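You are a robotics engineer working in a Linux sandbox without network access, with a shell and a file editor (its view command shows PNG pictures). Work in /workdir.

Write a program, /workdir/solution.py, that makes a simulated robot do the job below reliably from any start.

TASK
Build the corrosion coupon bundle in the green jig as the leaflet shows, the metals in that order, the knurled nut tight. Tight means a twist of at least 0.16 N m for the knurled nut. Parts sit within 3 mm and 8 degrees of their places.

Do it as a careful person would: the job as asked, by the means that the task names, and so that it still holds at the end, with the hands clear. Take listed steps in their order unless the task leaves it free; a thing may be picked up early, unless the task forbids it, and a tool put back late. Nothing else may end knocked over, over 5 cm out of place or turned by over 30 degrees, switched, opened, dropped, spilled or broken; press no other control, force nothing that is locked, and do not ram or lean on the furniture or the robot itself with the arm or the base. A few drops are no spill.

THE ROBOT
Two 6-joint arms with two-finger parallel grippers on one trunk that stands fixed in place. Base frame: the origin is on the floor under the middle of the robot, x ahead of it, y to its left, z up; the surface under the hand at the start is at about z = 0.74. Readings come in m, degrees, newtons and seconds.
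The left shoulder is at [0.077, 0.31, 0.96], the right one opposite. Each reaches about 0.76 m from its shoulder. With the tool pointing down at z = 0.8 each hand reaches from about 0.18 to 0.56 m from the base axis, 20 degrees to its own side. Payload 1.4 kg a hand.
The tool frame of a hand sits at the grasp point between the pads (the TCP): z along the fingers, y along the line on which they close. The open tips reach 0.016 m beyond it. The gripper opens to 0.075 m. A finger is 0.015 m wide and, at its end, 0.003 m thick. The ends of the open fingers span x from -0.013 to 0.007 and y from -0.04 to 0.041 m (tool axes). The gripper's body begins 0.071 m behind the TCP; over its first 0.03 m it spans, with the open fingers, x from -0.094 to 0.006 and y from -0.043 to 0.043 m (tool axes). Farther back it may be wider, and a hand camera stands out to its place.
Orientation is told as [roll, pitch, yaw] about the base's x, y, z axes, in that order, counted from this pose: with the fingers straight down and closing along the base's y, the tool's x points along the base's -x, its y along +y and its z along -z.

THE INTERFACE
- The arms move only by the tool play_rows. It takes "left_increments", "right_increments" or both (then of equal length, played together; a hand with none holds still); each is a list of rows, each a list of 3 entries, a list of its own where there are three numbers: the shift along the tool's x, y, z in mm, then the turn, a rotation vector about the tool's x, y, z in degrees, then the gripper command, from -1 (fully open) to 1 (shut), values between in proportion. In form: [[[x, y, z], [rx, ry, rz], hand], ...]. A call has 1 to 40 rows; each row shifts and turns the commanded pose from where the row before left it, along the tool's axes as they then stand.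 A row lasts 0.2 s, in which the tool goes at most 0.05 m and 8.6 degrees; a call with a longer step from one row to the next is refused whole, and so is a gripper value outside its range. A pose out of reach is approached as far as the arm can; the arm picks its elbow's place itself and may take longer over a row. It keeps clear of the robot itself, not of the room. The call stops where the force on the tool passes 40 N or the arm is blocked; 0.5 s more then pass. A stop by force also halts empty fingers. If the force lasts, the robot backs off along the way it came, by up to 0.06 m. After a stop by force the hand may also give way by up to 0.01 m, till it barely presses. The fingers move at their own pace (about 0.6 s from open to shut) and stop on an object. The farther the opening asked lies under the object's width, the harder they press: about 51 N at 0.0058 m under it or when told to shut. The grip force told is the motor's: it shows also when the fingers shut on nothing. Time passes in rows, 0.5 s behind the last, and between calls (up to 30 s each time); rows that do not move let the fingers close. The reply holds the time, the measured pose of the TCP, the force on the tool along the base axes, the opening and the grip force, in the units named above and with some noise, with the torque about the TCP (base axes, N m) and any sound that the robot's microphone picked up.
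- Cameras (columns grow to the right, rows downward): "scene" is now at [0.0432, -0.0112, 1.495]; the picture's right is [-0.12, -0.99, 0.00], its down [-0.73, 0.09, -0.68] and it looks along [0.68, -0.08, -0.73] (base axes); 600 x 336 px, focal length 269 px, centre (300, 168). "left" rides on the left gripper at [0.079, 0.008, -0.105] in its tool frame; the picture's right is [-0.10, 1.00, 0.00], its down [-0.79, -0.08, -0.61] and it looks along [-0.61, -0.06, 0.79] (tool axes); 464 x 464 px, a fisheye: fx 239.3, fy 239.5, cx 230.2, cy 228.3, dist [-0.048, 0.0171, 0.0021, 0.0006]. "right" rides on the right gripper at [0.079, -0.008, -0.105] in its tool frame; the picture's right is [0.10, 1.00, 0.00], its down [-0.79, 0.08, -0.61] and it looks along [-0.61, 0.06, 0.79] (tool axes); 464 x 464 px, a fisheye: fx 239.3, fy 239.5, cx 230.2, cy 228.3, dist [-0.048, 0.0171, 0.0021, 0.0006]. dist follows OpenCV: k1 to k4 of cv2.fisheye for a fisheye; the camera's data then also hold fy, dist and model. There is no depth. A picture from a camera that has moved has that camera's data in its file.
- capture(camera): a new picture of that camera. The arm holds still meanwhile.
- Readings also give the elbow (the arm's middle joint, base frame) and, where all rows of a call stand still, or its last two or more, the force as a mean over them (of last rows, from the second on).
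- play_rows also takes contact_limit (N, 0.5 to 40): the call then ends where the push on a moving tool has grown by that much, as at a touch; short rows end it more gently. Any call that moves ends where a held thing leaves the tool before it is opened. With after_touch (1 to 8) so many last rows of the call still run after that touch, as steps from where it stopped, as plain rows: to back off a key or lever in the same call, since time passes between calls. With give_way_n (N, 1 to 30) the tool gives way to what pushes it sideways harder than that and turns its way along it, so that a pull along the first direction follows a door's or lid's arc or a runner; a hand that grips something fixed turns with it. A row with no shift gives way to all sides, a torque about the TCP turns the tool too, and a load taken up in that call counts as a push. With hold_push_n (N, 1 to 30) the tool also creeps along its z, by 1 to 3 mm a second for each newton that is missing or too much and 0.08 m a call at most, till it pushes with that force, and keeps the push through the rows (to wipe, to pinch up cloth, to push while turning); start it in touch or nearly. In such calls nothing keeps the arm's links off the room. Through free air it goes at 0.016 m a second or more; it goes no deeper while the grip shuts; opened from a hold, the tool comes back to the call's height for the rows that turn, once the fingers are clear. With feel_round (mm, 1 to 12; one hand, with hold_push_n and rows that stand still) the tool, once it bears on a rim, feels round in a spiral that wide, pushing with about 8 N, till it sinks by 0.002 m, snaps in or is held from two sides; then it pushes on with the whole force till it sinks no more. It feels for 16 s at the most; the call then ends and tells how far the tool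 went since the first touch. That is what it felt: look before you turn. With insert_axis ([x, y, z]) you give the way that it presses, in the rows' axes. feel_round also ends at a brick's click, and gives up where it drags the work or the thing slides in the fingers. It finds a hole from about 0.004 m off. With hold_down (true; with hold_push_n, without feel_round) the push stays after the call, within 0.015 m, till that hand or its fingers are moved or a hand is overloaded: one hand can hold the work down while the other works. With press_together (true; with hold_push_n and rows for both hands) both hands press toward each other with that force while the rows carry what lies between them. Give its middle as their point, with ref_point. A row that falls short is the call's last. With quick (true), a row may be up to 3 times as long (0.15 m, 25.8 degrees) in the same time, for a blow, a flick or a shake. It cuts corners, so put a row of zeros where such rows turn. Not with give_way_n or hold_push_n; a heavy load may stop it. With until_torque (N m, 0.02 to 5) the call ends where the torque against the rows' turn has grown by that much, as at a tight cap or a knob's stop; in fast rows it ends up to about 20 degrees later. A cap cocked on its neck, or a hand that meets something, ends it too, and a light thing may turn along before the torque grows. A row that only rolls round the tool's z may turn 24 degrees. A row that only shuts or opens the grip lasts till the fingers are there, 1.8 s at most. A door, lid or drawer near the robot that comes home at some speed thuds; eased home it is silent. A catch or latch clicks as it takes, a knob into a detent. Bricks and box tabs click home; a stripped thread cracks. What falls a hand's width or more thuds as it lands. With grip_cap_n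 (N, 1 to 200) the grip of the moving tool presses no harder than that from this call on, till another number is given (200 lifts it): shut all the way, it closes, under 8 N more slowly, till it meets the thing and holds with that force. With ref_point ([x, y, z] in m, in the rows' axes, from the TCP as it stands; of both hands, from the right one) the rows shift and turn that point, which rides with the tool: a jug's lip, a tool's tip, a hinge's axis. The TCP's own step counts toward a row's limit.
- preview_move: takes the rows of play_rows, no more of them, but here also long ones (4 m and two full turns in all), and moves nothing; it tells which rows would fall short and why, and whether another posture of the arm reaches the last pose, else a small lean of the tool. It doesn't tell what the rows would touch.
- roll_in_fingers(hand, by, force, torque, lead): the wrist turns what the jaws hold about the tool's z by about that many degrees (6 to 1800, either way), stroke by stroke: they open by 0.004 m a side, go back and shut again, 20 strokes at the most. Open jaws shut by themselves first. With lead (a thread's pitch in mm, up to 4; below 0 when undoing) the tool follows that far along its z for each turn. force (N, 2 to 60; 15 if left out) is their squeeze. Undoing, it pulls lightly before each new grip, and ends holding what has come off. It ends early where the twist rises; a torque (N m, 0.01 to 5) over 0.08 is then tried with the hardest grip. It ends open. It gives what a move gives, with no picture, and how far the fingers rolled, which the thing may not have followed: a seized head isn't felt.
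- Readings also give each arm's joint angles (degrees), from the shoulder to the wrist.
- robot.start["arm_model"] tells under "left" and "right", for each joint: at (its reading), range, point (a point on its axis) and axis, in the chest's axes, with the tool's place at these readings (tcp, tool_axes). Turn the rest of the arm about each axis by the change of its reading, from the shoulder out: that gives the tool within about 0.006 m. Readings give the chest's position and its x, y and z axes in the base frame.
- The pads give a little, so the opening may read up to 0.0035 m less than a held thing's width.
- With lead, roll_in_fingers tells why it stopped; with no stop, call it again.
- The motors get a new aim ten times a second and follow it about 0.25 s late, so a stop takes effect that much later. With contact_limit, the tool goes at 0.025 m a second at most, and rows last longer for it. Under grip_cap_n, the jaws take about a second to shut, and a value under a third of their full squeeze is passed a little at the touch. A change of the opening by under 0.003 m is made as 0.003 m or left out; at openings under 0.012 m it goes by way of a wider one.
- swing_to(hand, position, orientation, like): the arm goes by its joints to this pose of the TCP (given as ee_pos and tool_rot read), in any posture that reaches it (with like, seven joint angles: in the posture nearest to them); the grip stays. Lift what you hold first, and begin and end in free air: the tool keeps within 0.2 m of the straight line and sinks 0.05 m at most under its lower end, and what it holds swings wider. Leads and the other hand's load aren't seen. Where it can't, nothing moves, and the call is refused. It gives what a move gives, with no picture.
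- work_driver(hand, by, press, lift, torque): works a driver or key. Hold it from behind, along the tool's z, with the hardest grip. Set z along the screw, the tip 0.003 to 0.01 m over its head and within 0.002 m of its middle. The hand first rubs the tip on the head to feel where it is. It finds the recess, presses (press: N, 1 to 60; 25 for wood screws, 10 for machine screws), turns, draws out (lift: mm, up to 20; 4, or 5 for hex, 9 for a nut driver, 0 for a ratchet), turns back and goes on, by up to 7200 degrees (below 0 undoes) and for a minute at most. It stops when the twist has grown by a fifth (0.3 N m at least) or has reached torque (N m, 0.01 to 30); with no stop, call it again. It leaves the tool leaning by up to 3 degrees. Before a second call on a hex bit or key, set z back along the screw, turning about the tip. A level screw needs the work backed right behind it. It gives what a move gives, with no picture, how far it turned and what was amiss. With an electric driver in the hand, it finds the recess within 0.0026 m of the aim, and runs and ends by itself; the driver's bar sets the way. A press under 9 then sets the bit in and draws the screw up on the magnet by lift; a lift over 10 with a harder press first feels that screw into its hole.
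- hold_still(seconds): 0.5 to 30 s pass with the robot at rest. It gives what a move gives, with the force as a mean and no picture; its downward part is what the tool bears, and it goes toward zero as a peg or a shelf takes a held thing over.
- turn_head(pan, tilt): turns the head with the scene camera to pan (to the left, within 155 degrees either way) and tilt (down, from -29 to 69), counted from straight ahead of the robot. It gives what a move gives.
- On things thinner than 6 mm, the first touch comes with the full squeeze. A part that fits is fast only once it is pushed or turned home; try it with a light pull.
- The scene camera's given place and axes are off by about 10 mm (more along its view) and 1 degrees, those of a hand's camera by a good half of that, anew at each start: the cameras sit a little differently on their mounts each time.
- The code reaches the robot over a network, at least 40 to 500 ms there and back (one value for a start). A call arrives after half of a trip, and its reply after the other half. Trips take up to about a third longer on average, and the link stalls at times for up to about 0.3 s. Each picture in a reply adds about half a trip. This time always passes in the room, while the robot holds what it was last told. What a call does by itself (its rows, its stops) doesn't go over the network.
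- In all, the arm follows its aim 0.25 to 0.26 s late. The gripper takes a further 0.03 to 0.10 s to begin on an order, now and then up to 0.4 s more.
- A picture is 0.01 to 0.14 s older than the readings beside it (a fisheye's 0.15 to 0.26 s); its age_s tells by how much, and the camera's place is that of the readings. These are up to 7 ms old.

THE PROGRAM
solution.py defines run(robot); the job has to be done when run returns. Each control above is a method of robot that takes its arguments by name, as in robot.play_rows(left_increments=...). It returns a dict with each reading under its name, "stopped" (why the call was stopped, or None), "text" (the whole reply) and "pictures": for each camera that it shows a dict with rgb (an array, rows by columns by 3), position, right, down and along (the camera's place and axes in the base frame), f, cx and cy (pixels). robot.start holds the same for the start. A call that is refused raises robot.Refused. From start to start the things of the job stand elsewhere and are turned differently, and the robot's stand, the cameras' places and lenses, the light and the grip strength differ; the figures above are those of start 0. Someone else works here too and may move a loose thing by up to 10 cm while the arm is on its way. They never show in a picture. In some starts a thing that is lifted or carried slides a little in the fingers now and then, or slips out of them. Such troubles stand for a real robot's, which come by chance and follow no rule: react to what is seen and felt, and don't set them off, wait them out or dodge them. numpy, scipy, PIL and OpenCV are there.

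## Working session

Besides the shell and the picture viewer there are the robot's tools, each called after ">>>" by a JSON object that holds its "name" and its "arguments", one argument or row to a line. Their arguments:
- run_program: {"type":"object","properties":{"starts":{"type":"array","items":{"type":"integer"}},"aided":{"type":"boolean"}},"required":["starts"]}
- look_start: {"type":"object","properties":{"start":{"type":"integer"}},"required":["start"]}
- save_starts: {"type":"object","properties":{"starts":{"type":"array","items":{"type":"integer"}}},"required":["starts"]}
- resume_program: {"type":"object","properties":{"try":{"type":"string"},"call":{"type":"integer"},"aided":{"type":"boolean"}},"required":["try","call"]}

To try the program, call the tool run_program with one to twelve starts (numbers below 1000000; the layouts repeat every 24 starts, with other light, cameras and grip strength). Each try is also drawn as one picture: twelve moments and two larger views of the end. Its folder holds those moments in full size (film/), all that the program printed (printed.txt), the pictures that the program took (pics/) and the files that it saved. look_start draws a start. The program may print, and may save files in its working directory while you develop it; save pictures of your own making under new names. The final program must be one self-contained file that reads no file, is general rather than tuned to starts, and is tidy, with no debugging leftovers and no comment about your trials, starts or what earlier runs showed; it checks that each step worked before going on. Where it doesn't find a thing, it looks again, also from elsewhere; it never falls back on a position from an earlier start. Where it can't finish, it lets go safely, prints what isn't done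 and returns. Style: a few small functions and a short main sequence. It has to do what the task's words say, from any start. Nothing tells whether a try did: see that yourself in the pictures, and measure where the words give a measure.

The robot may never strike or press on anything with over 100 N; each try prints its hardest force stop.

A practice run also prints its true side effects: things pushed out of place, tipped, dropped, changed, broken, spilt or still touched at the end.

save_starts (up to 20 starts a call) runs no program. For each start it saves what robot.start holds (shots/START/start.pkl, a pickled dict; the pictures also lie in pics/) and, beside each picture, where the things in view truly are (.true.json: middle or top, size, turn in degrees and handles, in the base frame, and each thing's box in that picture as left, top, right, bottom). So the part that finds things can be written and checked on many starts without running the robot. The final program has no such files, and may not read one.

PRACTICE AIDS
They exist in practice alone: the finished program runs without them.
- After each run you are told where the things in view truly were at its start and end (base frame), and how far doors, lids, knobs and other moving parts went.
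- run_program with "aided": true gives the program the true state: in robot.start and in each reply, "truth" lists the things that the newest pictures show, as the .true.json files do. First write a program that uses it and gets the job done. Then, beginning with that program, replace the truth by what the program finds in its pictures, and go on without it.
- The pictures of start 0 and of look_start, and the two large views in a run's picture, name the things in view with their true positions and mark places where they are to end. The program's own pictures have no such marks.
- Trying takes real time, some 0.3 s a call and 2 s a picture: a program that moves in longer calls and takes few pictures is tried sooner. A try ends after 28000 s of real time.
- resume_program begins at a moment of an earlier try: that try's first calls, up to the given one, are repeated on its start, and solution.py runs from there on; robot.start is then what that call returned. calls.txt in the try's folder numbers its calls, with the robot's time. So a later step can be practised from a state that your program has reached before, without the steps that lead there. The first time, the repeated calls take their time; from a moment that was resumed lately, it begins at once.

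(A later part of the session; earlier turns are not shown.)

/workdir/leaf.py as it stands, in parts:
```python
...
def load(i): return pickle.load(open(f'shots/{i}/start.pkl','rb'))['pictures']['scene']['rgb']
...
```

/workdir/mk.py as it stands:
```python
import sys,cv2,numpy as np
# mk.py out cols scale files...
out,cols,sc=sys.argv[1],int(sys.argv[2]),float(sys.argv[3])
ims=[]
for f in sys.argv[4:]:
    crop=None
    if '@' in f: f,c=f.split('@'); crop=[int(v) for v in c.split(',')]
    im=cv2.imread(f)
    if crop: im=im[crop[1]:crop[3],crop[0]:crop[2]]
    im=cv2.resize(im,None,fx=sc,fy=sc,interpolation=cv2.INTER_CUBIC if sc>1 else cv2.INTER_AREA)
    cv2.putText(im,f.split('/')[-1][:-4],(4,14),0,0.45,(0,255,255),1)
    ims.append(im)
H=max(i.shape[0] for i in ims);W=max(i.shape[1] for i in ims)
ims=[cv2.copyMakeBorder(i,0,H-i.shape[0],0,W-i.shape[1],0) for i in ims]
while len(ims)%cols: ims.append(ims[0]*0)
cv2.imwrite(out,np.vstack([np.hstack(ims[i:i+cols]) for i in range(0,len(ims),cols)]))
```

>>> {"name": "run_program", "arguments": {
  "starts": [0],
  "aided": true
}}

```text
start 0: the program ran to its end; ended at 40 s after 30 calls; force stops 0; side effects: none; picture: runs/005_start0/film.png
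truly, at the start (base frame, m): tie rod middle [0.511, -0.175, 0.79], turned -90.0 degrees; end plate middle [0.511, -0.235, 0.766], turned 0.0 degrees; copper coupon middle [0.511, 0.185, 0.766], turned 0.0 degrees; spacer middle [0.444, -0.38, 0.744], turned -129.0 degrees; lead coupon middle [0.511, 0.069, 0.766], turned 0.0 degrees; spacer middle [0.42, -0.276, 0.744], turned -74.0 degrees; brass coupon middle [0.511, 0.301, 0.766], turned 0.0 degrees; iron coupon middle [0.511, 0.127, 0.766], turned 0.0 degrees; spacer middle [0.409, -0.002, 0.744], turned -167.0 degrees; aluminium coupon middle [0.511, 0.243, 0.766], turned 0.0 degrees; end plate middle [0.511, -0.293, 0.766], turned 0.0 degrees; knurled nut middle [0.591, -0.136, 0.746], turned -152.0 degrees
truly, at the end (base frame, m): tie rod middle [0.511, -0.175, 0.79], turned -90.0 degrees; end plate middle [0.511, -0.235, 0.766], turned 0.0 degrees; copper coupon middle [0.511, 0.185, 0.766], turned 0.0 degrees; lead coupon middle [0.511, 0.069, 0.766], turned 0.0 degrees; brass coupon middle [0.511, 0.301, 0.766], turned 0.0 degrees; spacer middle [0.676, 0.159, 0.744], turned -156.0 degrees; iron coupon middle [0.511, 0.127, 0.766], turned 0.0 degrees; spacer middle [0.409, -0.002, 0.744], turned -167.0 degrees; aluminium coupon middle [0.511, 0.243, 0.766], turned 0.0 degrees; spacer middle [0.632, -0.058, 0.744], turned 57.0 degrees; end plate middle [0.511, -0.293, 0.766], turned 0.0 degrees; knurled nut middle [0.591, -0.136, 0.746], turned -152.0 degrees; leaflet middle [0.803, 0.155, 0.873], turned -90.0 degrees
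8] dq [ 0.13  0.06  0.15 -1.1  -0.56 -0.6 ] F [-9.8, 2.1, -1.8] q [ 14.9  51.2  50.6   2.8 103.7   3.3] None w 0.075
left t 9.5 cmd [0.74 0.05 1.03] err [ 1.5 23.3  4.5] dq [-2.31  0.42 -1.79  0.08 -2.87 -1.32] F [-3.5, 2.3, -0.1] q [ 22.9  68.2  17.4  19.5 111.4   5.6] None w 0.075
left t 11.5 cmd [0.73 0.05 0.96] err [ -1.2  25.1 -10. ] dq [-2.34 -3.33  7.49 -3.   -2.71 -1.38] F [9.0, -3.8, 0.1] q [ 23.3  59.5  51.6  -3.4 112.    5.7] None w 0.075
left t 13.6 cmd [0.73 0.16 0.96] err [-2.2 26.4 -8.7] dq [-2.54 -1.18  3.22 -1.04 -1.82 -0.18] F [6.2, -1.2, -1.1] q [ 12.5  49.3  70.9 -13.7 102.7   3.8] None w 0.075
left t 15.8 cmd [0.73 0.27 0.96] err [-2.7 26.8 -9. ] dq [-2.79  0.04  1.03  0.01 -2.08 -0.25] F [6.3, 0.0, -0.8] q [  0.5  46.2  76.7 -16.8  91.1   0.6] None w 0.075
left t 18.5 cmd [0.5  0.25 1.  ] err [ 7.1 24.9 -1. ] dq [-3.7  -0.54  1.47 -2.73 -2.1  -3.74] F [2.0, 0.2, -1.4] q [ 3.5 19.4 80.3 48.7 91.5  2.5] None w 0.075
left t 20.9 cmd [0.35 0.4  1.  ] err [ 2.2 24.3  0. ] dq [-3.82  1.32 -2.01 -0.41 -0.3  -2.91] F [-3.9, -2.5, -1.4] q [-20.5  18.5  78.2  82.2  89.7 -19.6] None w 0.075
right t 23.9 cmd [ 0.45 -0.25  0.95] err [-3.8  0.7  0.9] dq [ 0.07 -0.32  0.14  0.77 -0.49 -0.98] F [-3.5, -0.6, -1.8] q [ 7.4 22.3 83.6 59.8 91.4  6.1] None w 0.075
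right t 25.8 cmd [ 0.511 -0.175  0.87 ] err [-4.  -0.4  1.2] dq [-0.09 -0.39  0.27  0.63 -0.24  0.25] F [-4.1, -0.4, -0.3] q [15.6 37.4 79.5 43.7 91.7  5.6] None w 0.075
right t 27.9 cmd [ 0.531 -0.06   0.87 ] err [-0.4  1.4  3.6] dq [ 0.01 -0.84  0.92 -0.8  -0.67 -0.68] F [-7.3, -3.4, -1.7] q [ 28.6  49.2  59.6  48.2 101.   25.6] None w 0.075
right t 29.9 cmd [ 0.561 -0.06   0.86 ] err [-2.5  1.   3.5] dq [ 0.03 -0.48  0.05  0.7  -0.57  0.29] F [-7.6, -4.1, -0.6] q [ 27.8  52.5  57.   43.7 102.9  24.8] None w 0.075
right t 32.7 cmd [ 0.551 -0.02   0.86 ] err [2.1 0.7 3.7] dq [ 0.11 -0.37  0.03 -0.4   0.81  0.78] F [-5.9, -4.3, 0.3] q [ 28.5  54.1  54.5  41.7  82.6 -13.7] None w 0.075
right t 35.5 cmd [ 0.511 -0.02   0.86 ] err [ 0.3 -0.6  1.6] dq [ 0.04 -1.01  1.57 -1.22  0.4   0.79] F [-7.3, -2.6, 0.2] q [ 29.   58.3  44.5  63.8  68.7 -57.8] None w 0.075
right t 37.3 cmd [0.511 0.    0.83 ] err [-2.3 -4.7 -3.4] dq [-0.08  0.15  0.1   1.01  0.7  -0.88] F [7.2, 3.7, -0.8] q [ 28.   56.5  57.7  48.8  60.3 -57.8] None w 0.075
right t 39.4 cmd [ 0.511 -0.06   0.87 ] err [-0.1  0.6 -2.5] dq [-0.13  0.57 -0.41  0.16 -0.66  0.45] F [1.8, 0.8, -1.6] q [ 24.8  53.6  51.9  63.7  66.8 -62.4] None w 0.075
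```

```bash
cd /workdir; P=runs/005_start0/pics; ls $P | grep png | tr '\n' ' '; cat > und.py <<'E'
import sys,cv2,json,numpy as np
def und(f,F=420,W=1000,H=760,pitch=0,flip=True):
    im=cv2.imread(f); c=json.load(open(f[:-3]+'json'))
    K=np.array([[c['f'],0,c['cx']],[0,c['fy'],c['cy']],[0,0,1]])
    P=np.array([[F,0,W/2],[0,F,H/2],[0,0,1.]])
    a=np.radians(pitch);R=np.array([[1,0,0],[0,np.cos(a),np.sin(a)],[0,-np.sin(a),np.cos(a)]])
    m1,m2=cv2.fisheye.initUndistortRectifyMap(K,np.array(c['dist']),R,P,(W,H),cv2.CV_32F)
    o=cv2.remap(im,m1,m2,cv2.INTER_CUBIC)
    return o[::-1,::-1] if flip else o
if __name__=='__main__':
    fs=sys.argv[2:]
    ims=[und(f,500,950,700,20) for f in fs]
    while len(ims)%2: ims.append(ims[0]*0)
    cv2.imwrite(sys.argv[1],np.vstack([np.hstack(ims[i:i+2]) for i in range(0,len(ims),2)]))
E
python3 und.py v/a.png $(ls $P/*left.png | sed -n '2p;3p;6p;7p')
```

```text
000_left.png 000_right.png 000_scene.png 004_left.png 006_left.png 008_left.png 011_left.png 013_left.png 015_left.png 022_right.png 024_right.png 027_right.png 029_right.png 032_right.png 034_right.png 036_right.png 
```

View /workdir/v/a.png

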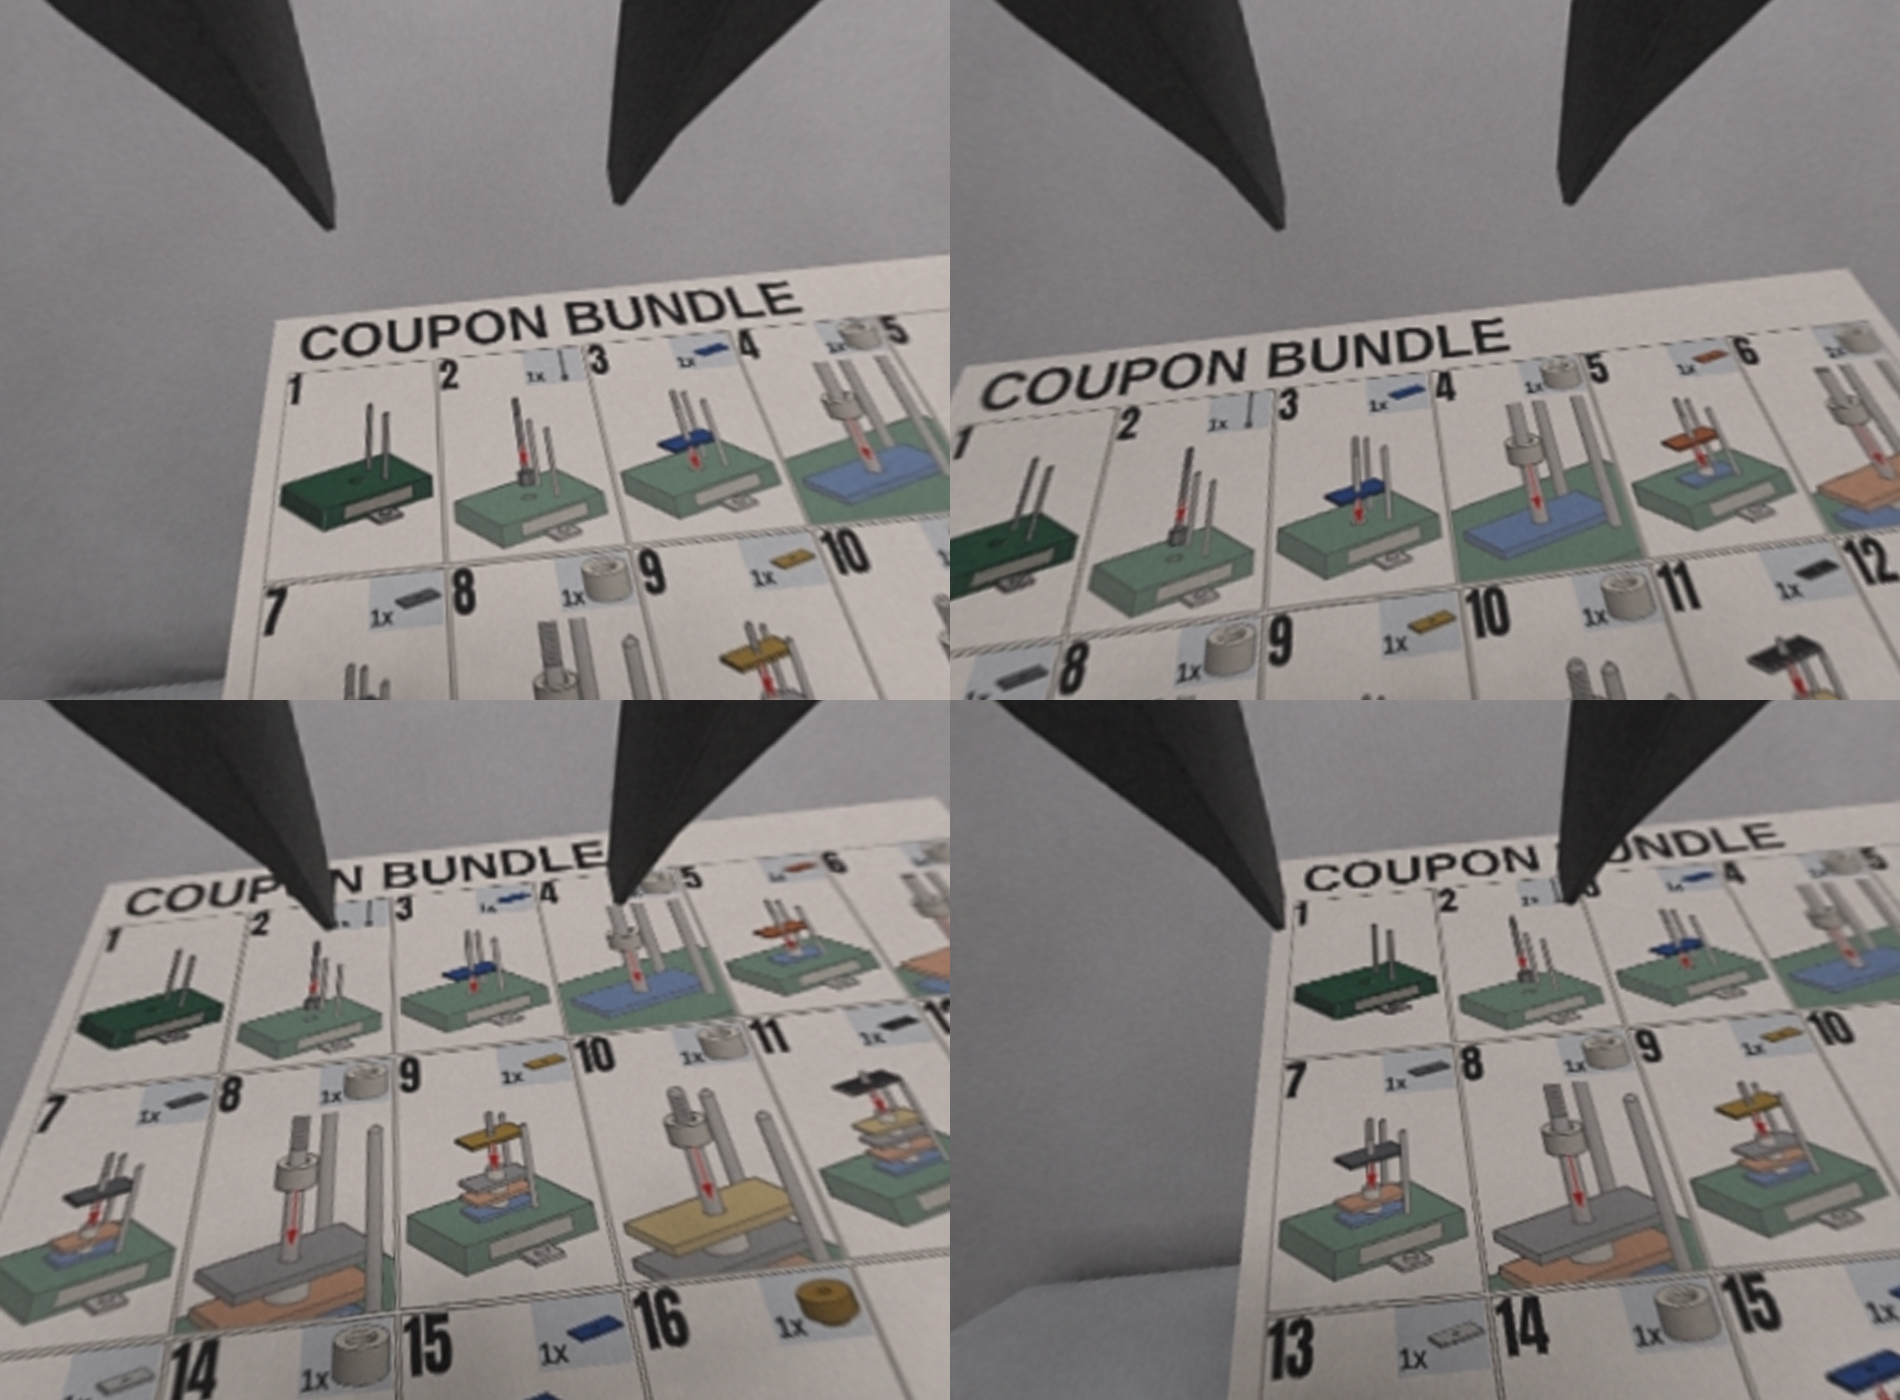

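```bash
cd /workdir; P=runs/005_start0/pics; python3 mk.py v/a.png 3 2.2 $P/022_right.png@100,20,380,280 $P/024_right.png@100,20,380,280 $P/027_right.png@100,20,380,280 $P/029_right.png@100,20,380,280 $P/032_right.png@100,20,380,280 $P/034_right.png@100,20,380,280; python3 -c "
import pickle
l=pickle.load(open('runs/005_start0/log.pkl','rb'))
c=[x for x in l if x[0]=='cap'][-1][3]
print(c.keys()); print(c['text']); print(c['truth']); print({k:v for k,v in c['pictures']['right'].items() if k!='rgb'})"
```

```text
dict_keys(['stopped', 'text', 'taken', 'truth', 'pictures'])
taken
[{'name': 'tie rod', 'centre': [0.511, -0.175, 0.79], 'size': [0.013, 0.015, 0.094], 'yaw': -90.0, 'tilt': 0, 'foot_top_z': [0.743, 0.837]}, {'name': 'end plate', 'centre': [0.511, -0.235, 0.766], 'size': [0.051, 0.025, 0.003], 'yaw': 0.0, 'tilt': 0, 'foot_top_z': [0.764, 0.767]}, {'name': 'copper coupon', 'centre': [0.511, 0.185, 0.766], 'size': [0.051, 0.025, 0.003], 'yaw': 0.0, 'tilt': 0, 'foot_top_z': [0.764, 0.767]}, {'name': 'lead coupon', 'centre': [0.511, 0.069, 0.766], 'size': [0.051, 0.025, 0.003], 'yaw': 0.0, 'tilt': 0, 'foot_top_z': [0.764, 0.767]}, {'name': 'brass coupon', 'centre': [0.511, 0.301, 0.766], 'size': [0.051, 0.025, 0.003], 'yaw': 0.0, 'tilt': 0, 'foot_top_z': [0.764, 0.767]}, {'name': 'spacer', 'centre': [0.676, 0.159, 0.744], 'size': [0.014, 0.014, 0.008], 'yaw': -156.0, 'tilt': 0, 'foot_top_z': [0.74, 0.748]}, {'name': 'iron coupon', 'centre': [0.511, 0.127, 0.766], 'size': [0.051, 0.025, 0.003], 'yaw': 0.0, 'tilt': 0, 'foot_top_z': [0.764, 0.767]}, {'name': 'spacer', 'centre': [0.409, -0.002, 0.744], 'size': [0.014, 0.014, 0.008], 'yaw': -167.0, 'tilt': 0, 'foot_top_z': [0.74, 0.748]}, {'name': 'aluminium coupon', 'centre': [0.511, 0.243, 0.766], 'size': [0.051, 0.025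, 0.003], 'yaw': 0.0, 'tilt': 0, 'foot_top_z': [0.764, 0.767]}, {'name': 'spacer', 'centre': [0.632, -0.058, 0.744], 'size': [0.014, 0.014, 0.008], 'yaw': 57.0, 'tilt': 0, 'foot_top_z': [0.74, 0.748]}, {'name': 'end plate', 'centre': [0.511, -0.293, 0.766], 'size': [0.051, 0.025, 0.003], 'yaw': 0.0, 'tilt': 0, 'foot_top_z': [0.764, 0.767]}, {'name': 'knurled nut', 'centre': [0.591, -0.136, 0.746], 'size': [0.026, 0.026, 0.013], 'yaw': -152.0, 'tilt': 0, 'foot_top_z': [0.74, 0.753]}, {'name': 'leaflet', 'centre': [0.803, 0.155, 0.873], 'size': [0.42, 0.193, 0.265], 'yaw': -90.0, 'tilt': 0, 'foot_top_z': [0.74, 1.005]}]
{'position': array([ 0.5172, -0.1763,  0.9296]), 'right': array([-0.9962, -0.0808, -0.0319]), 'down': array([-0.0652,  0.4523,  0.8895]), 'along': array([-0.0574,  0.8882, -0.4559]), 'f': 239.3, 'cx': 230.2, 'cy': 228.3, 'fy': 239.5, 'dist': array([-0.048 ,  0.0171,  0.0021,  0.0006]), 'model': 'fisheye', 'age_s': 0.233}
```

View /workdir/v/a.png

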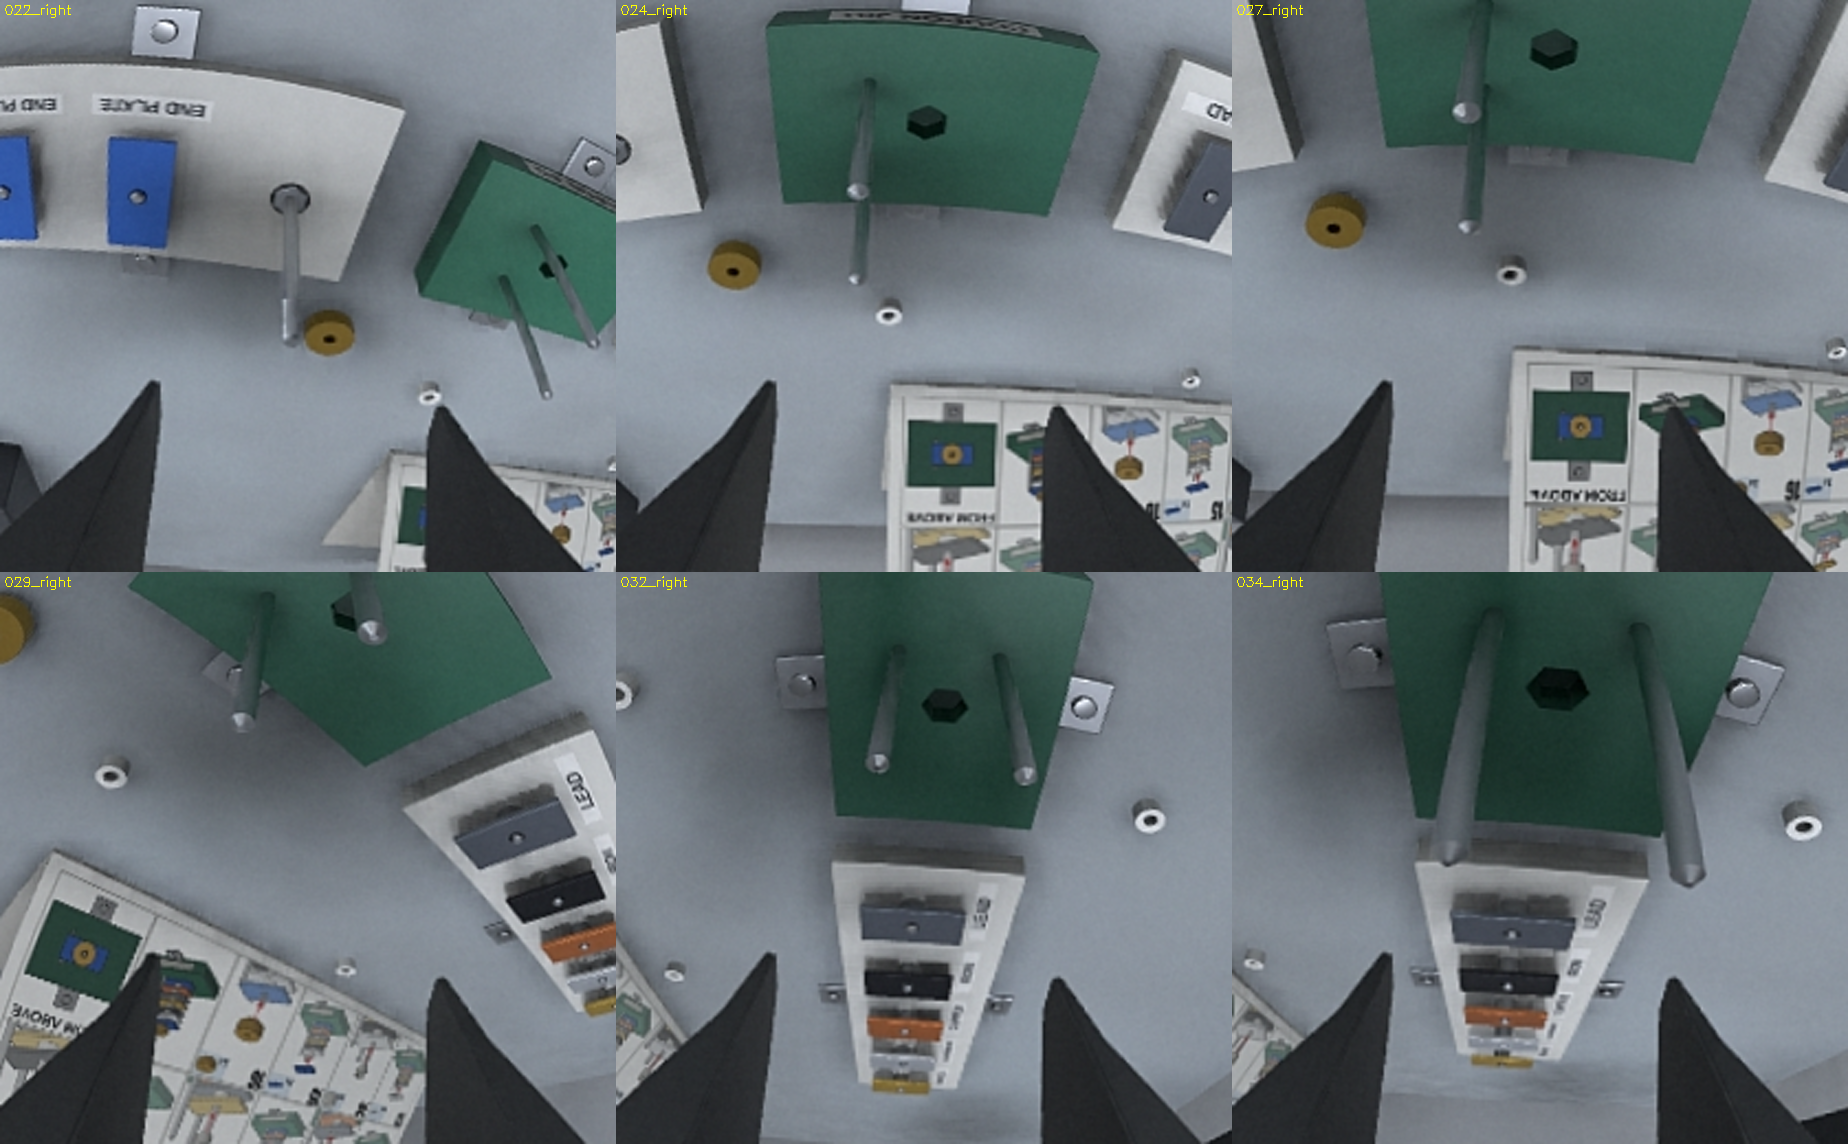

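```bash
cd /workdir; cat > zoom.py <<'E'
import sys,cv2,numpy as np
def zoom(f,box,sc,grid=20,gain=1.0):
    im=cv2.imread(f) if isinstance(f,str) else f
    x0,y0,x1,y1=box
    M=np.array([[sc,0,-x0*sc],[0,sc,-y0*sc]],float)
    o=cv2.warpAffine(im,M,(int((x1-x0)*sc),int((y1-y0)*sc)),flags=cv2.INTER_CUBIC)
    o=np.clip(o*gain,0,255).astype(np.uint8)
    if grid:
        for x in range((x0//grid+1)*grid,x1,grid):
            cv2.putText(o,str(x),(int((x-x0)*sc)-12,12),0,0.4,(0,255,255),1)
            for y in range((y0//grid+1)*grid,y1,grid):
                cv2.circle(o,(int((x-x0)*sc),int((y-y0)*sc)),1,(0,0,255),-1)
        for y in range((y0//grid+1)*grid,y1,grid): cv2.putText(o,str(y),(0,int((y-y0)*sc)+4),0,0.4,(0,255,255),1)
    return o
if __name__=='__main__':
    cv2.imwrite(sys.argv[1],zoom(sys.argv[2],[int(v) for v in sys.argv[3].split(',')],float(sys.argv[4]),gain=float(sys.argv[5]) if len(sys.argv)>5 else 1))
E
python3 zoom.py v/a.png runs/004_start0/pics/023_right.png 30,20,464,240 4; python3 zoom.py v/b.png runs/004_start0/pics/012_left.png 0,80,430,280 4
```

```text
(no output)
```

View /workdir/v/a.png

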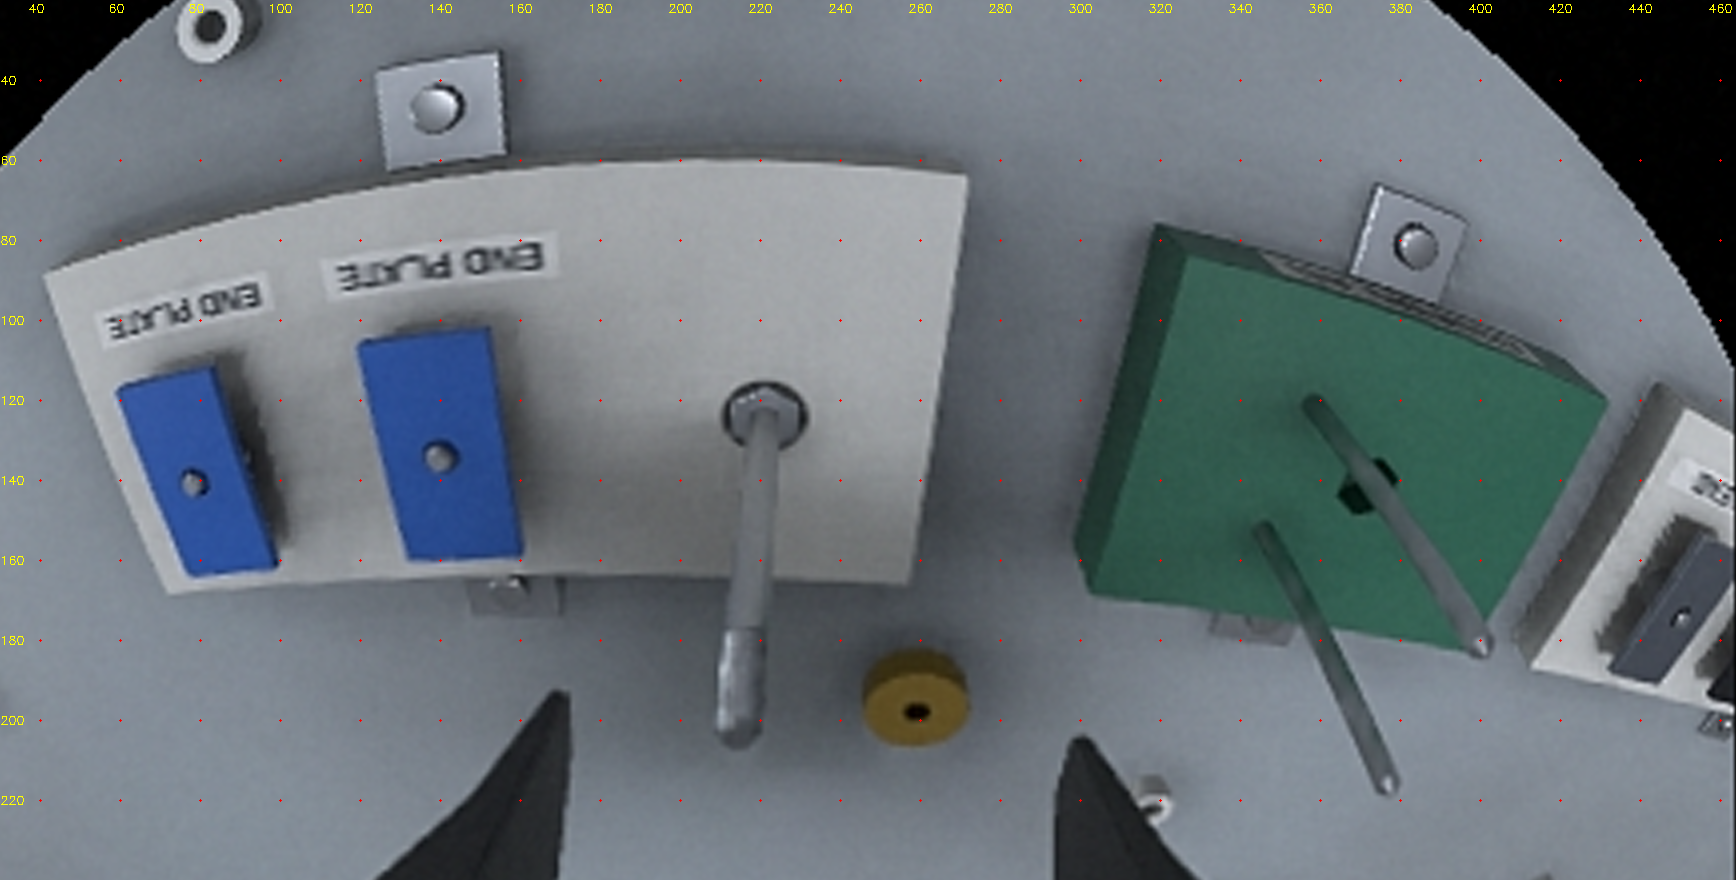

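View /workdir/v/b.png

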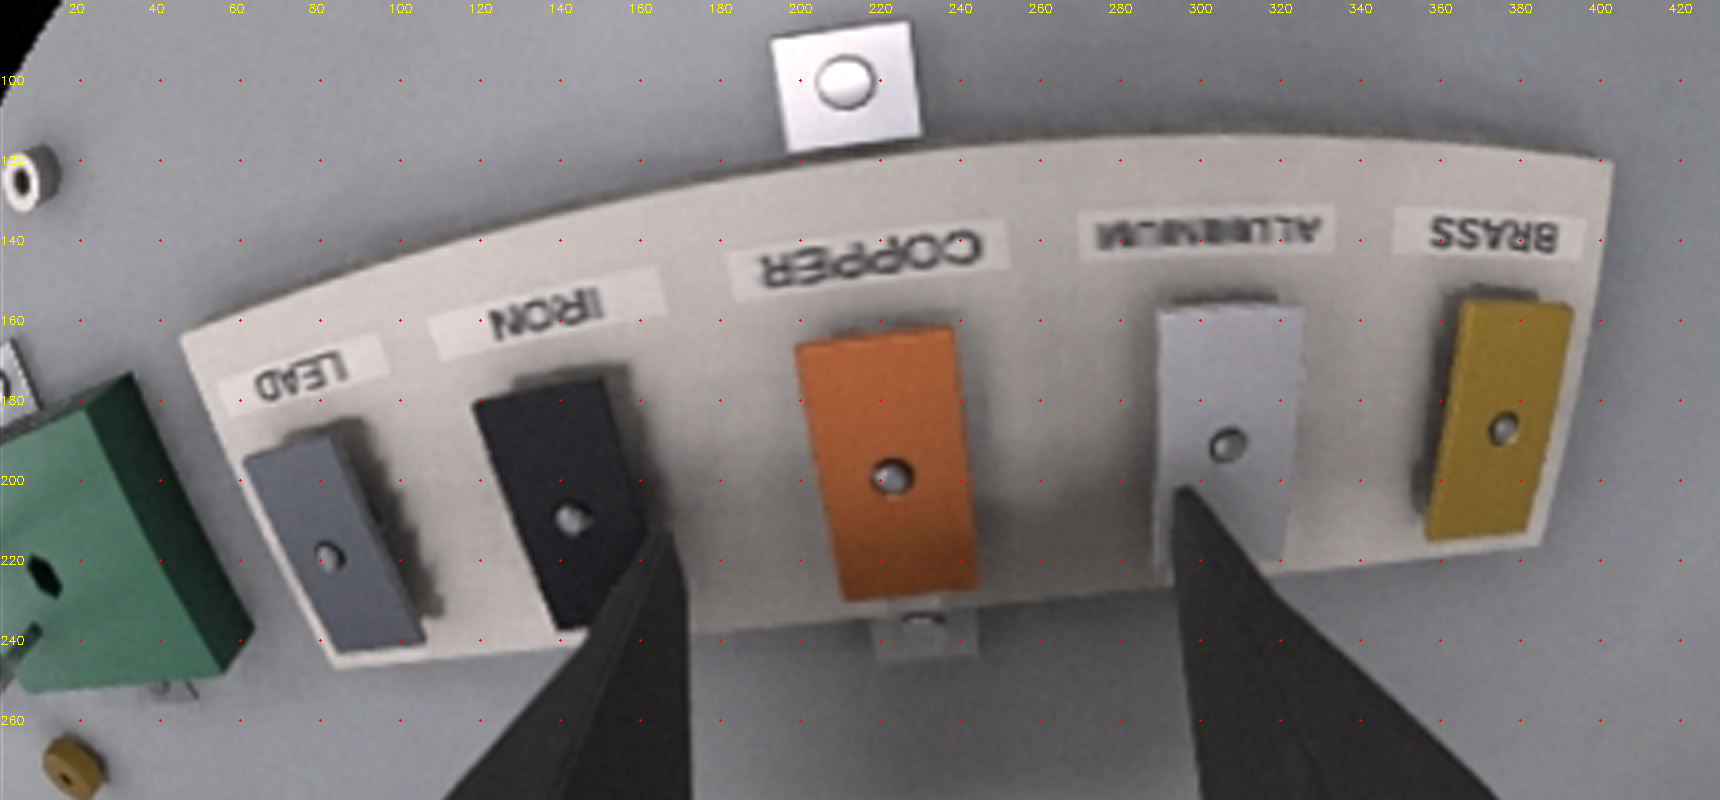

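```bash
cd /workdir; cat > cam.py <<'E'
import numpy as np, cv2, json, pickle
from scipy.spatial.transform import Rotation as Rot
from scipy.ndimage import map_coordinates
class Cam:
    def __init__(s,pic):
        s.rgb=pic['rgb']; s.p=np.array(pic['position'],float)
        s.R=Rot.from_matrix(np.array([pic['right'],pic['down'],pic['along']]).T).as_matrix()
        s.f=np.array([pic['f'],pic.get('fy',pic['f'])]); s.c=np.array([pic['cx'],pic['cy']]); s.k=np.array(pic['dist']) if 'dist' in pic else None
    def pc(s,X):
        if s.k is None: return X[...,:2]/X[...,2:]*s.f+s.c
        r=np.hypot(X[...,0],X[...,1])+1e-12; t=np.arctan2(r,X[...,2]); t2=t*t
        d=t*(1+t2*(s.k[0]+t2*(s.k[1]+t2*(s.k[2]+t2*s.k[3]))))
        return X[...,:2]*(d/r)[...,None]*s.f+s.c
    def proj(s,X): return s.pc((np.asarray(X,float)-s.p)@s.R)
    def rayc(s,uv):
        m=(np.asarray(uv,float)-s.c)/s.f
        if s.k is None:
            v=np.concatenate([m,np.ones(m.shape[:-1]+(1,))],-1); return v/np.linalg.norm(v,axis=-1,keepdims=True)
        d=np.linalg.norm(m,axis=-1)+1e-12; t=d.copy()
        for _ in range(8):
            t2=t*t; t=d/(1+t2*(s.k[0]+t2*(s.k[1]+t2*(s.k[2]+t2*s.k[3]))))
        return np.concatenate([m*(np.sin(t)/d)[...,None],np.cos(t)[...,None]],-1)
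    def ray(s,uv): return s.rayc(uv)@s.R.T
    def onz(s,uv,z):
        r=s.ray(uv); return s.p+r*((z-s.p[2])/r[...,2])[...,None]
def loadpic(f):
    c=json.load(open(f[:-3]+'json')); c['rgb']=cv2.imread(f)[...,::-1].copy(); return c
E
cat > t1.py <<'E'
from cam import *
from scipy.optimize import least_squares
np.set_printoptions(suppress=True,precision=4)
def pnp(c,X,uv):
    p0,R0=c.p.copy(),c.R.copy()
    def f(x):
        c.p=p0+x[:3]; c.R=Rot.from_rotvec(x[3:]).as_matrix()@R0
        return (c.proj(X)-uv).ravel()
    r=least_squares(f,np.zeros(6)); f(r.x); print('d',r.x[:3]*1000,np.degrees(r.x[3:]),np.abs(r.fun).max())
c=Cam(loadpic('runs/004_start0/pics/012_left.png'))
def cor(y): return [[0.511-.0254,y-.0127,.767],[0.511-.0254,y+.0127,.767],[0.511+.0254,y+.0127,.767],[0.511+.0254,y-.0127,.767]]
X=np.array(cor(.069)+cor(.185)+cor(.301))
uv=np.array([[61,195],[82.5,189.5],[106,240.5],[84.5,243],[198.5,167],[238,162.5],[244.5,227],[210.5,230.5],[365,156],[393,156.5],[381.5,213],[356.5,215.5]])
pnp(c,X,uv)
for z in [.75,.752,.755]: print(z,c.onz([[45,164.5],[403,120],[385,216],[83.5,247]],z).round(4).tolist())
print('jig',c.onz([[33,173],[63,237.5]],.74),c.onz([[21,182],[55,248]],.76))
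c=Cam(loadpic('runs/004_start0/pics/023_right.png'))
X=np.array(cor(-.293)+cor(-.235)+[[.511,-.175,.837],[.591,-.136,.753]])
uv=np.array([[59.5,117],[83.5,112],[99.5,162],[77.5,164],[119.5,106.5],[152.5,102.3],[160.5,159],[132,160],[214.5,202],[259.3,197.8]])
pnp(c,X,uv)
for z in [.75,.752,.755]: print(z,c.onz([[41,88.5],[272,63.5],[257,165.5],[72,168.5]],z).round(4).tolist())
print(c.onz([[319,75.5],[298.5,156]],.74))
for z in [.758,.76,.762]: print(z,c.onz([[326.5,85],[431.5,120],[303,168.5],[358,121],[346,153],[372,141.5]],z).round(4).tolist())
for z in [.825,.83,.835]: print(z,c.onz([[400.5,182.5],[376.8,216.5]],z).round(4).tolist())
E
python3 t1.py
```

```text
d [-0.8222  1.7576 -0.0511] [ 0.5332  0.7496 -0.3973] 1.2256285585399382
0.75 [[0.4603, 0.0352, 0.75], [0.4596, 0.3342, 0.75], [0.5532, 0.3346, 0.75], [0.5536, 0.0348, 0.75]]
0.752 [[0.4599, 0.0373, 0.752], [0.4592, 0.3325, 0.752], [0.5516, 0.3329, 0.752], [0.5521, 0.0368, 0.752]]
0.755 [[0.4593, 0.0403, 0.755], [0.4587, 0.3298, 0.755], [0.5493, 0.3302, 0.755], [0.5497, 0.0399, 0.755]]
jig [[0.4656 0.0032 0.74  ]
 [0.5456 0.0013 0.74  ]] [[0.465  0.0039 0.76  ]
 [0.5437 0.0032 0.76  ]]
d [-19.0013  -5.5886 -12.9811] [ 0.6484  4.2757 -2.778 ] 0.6620010135499115
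0.75 [[0.4599, -0.3318, 0.75], [0.4595, -0.142, 0.75], [0.5533, -0.1424, 0.75], [0.5539, -0.331, 0.75]]
0.752 [[0.4595, -0.3298, 0.752], [0.4591, -0.1423, 0.752], [0.5518, -0.1427, 0.752], [0.5524, -0.3291, 0.752]]
0.755 [[0.4588, -0.327, 0.755], [0.4585, -0.1428, 0.755], [0.5495, -0.1432, 0.755], [0.5501, -0.3263, 0.755]]
[[ 0.4649 -0.1031  0.74  ]
 [ 0.5456 -0.1034  0.74  ]]
0.758 [[0.4668, -0.1028, 0.758], [0.4661, 0.0092, 0.758], [0.5462, -0.1029, 0.758], [0.4903, -0.0681, 0.758], [0.5233, -0.0679, 0.758], [0.5062, -0.0468, 0.758]]
0.76 [[0.4663, -0.1036, 0.76], [0.4656, 0.007, 0.76], [0.5447, -0.1037, 0.76], [0.4895, -0.0694, 0.76], [0.5221, -0.0692, 0.76], [0.5052, -0.0484, 0.76]]
0.762 [[0.4658, -0.1044, 0.762], [0.4651, 0.0048, 0.762], [0.5432, -0.1046, 0.762], [0.4887, -0.0707, 0.762], [0.5208, -0.0704, 0.762], [0.5042, -0.0499, 0.762]]
0.825 [[0.4949, -0.063, 0.825], [0.5281, -0.0641, 0.825]]
0.83 [[0.4911, -0.0687, 0.83], [0.5225, -0.0698, 0.83]]
0.835 [[0.4874, -0.0744, 0.835], [0.517, -0.0754, 0.835]]
```

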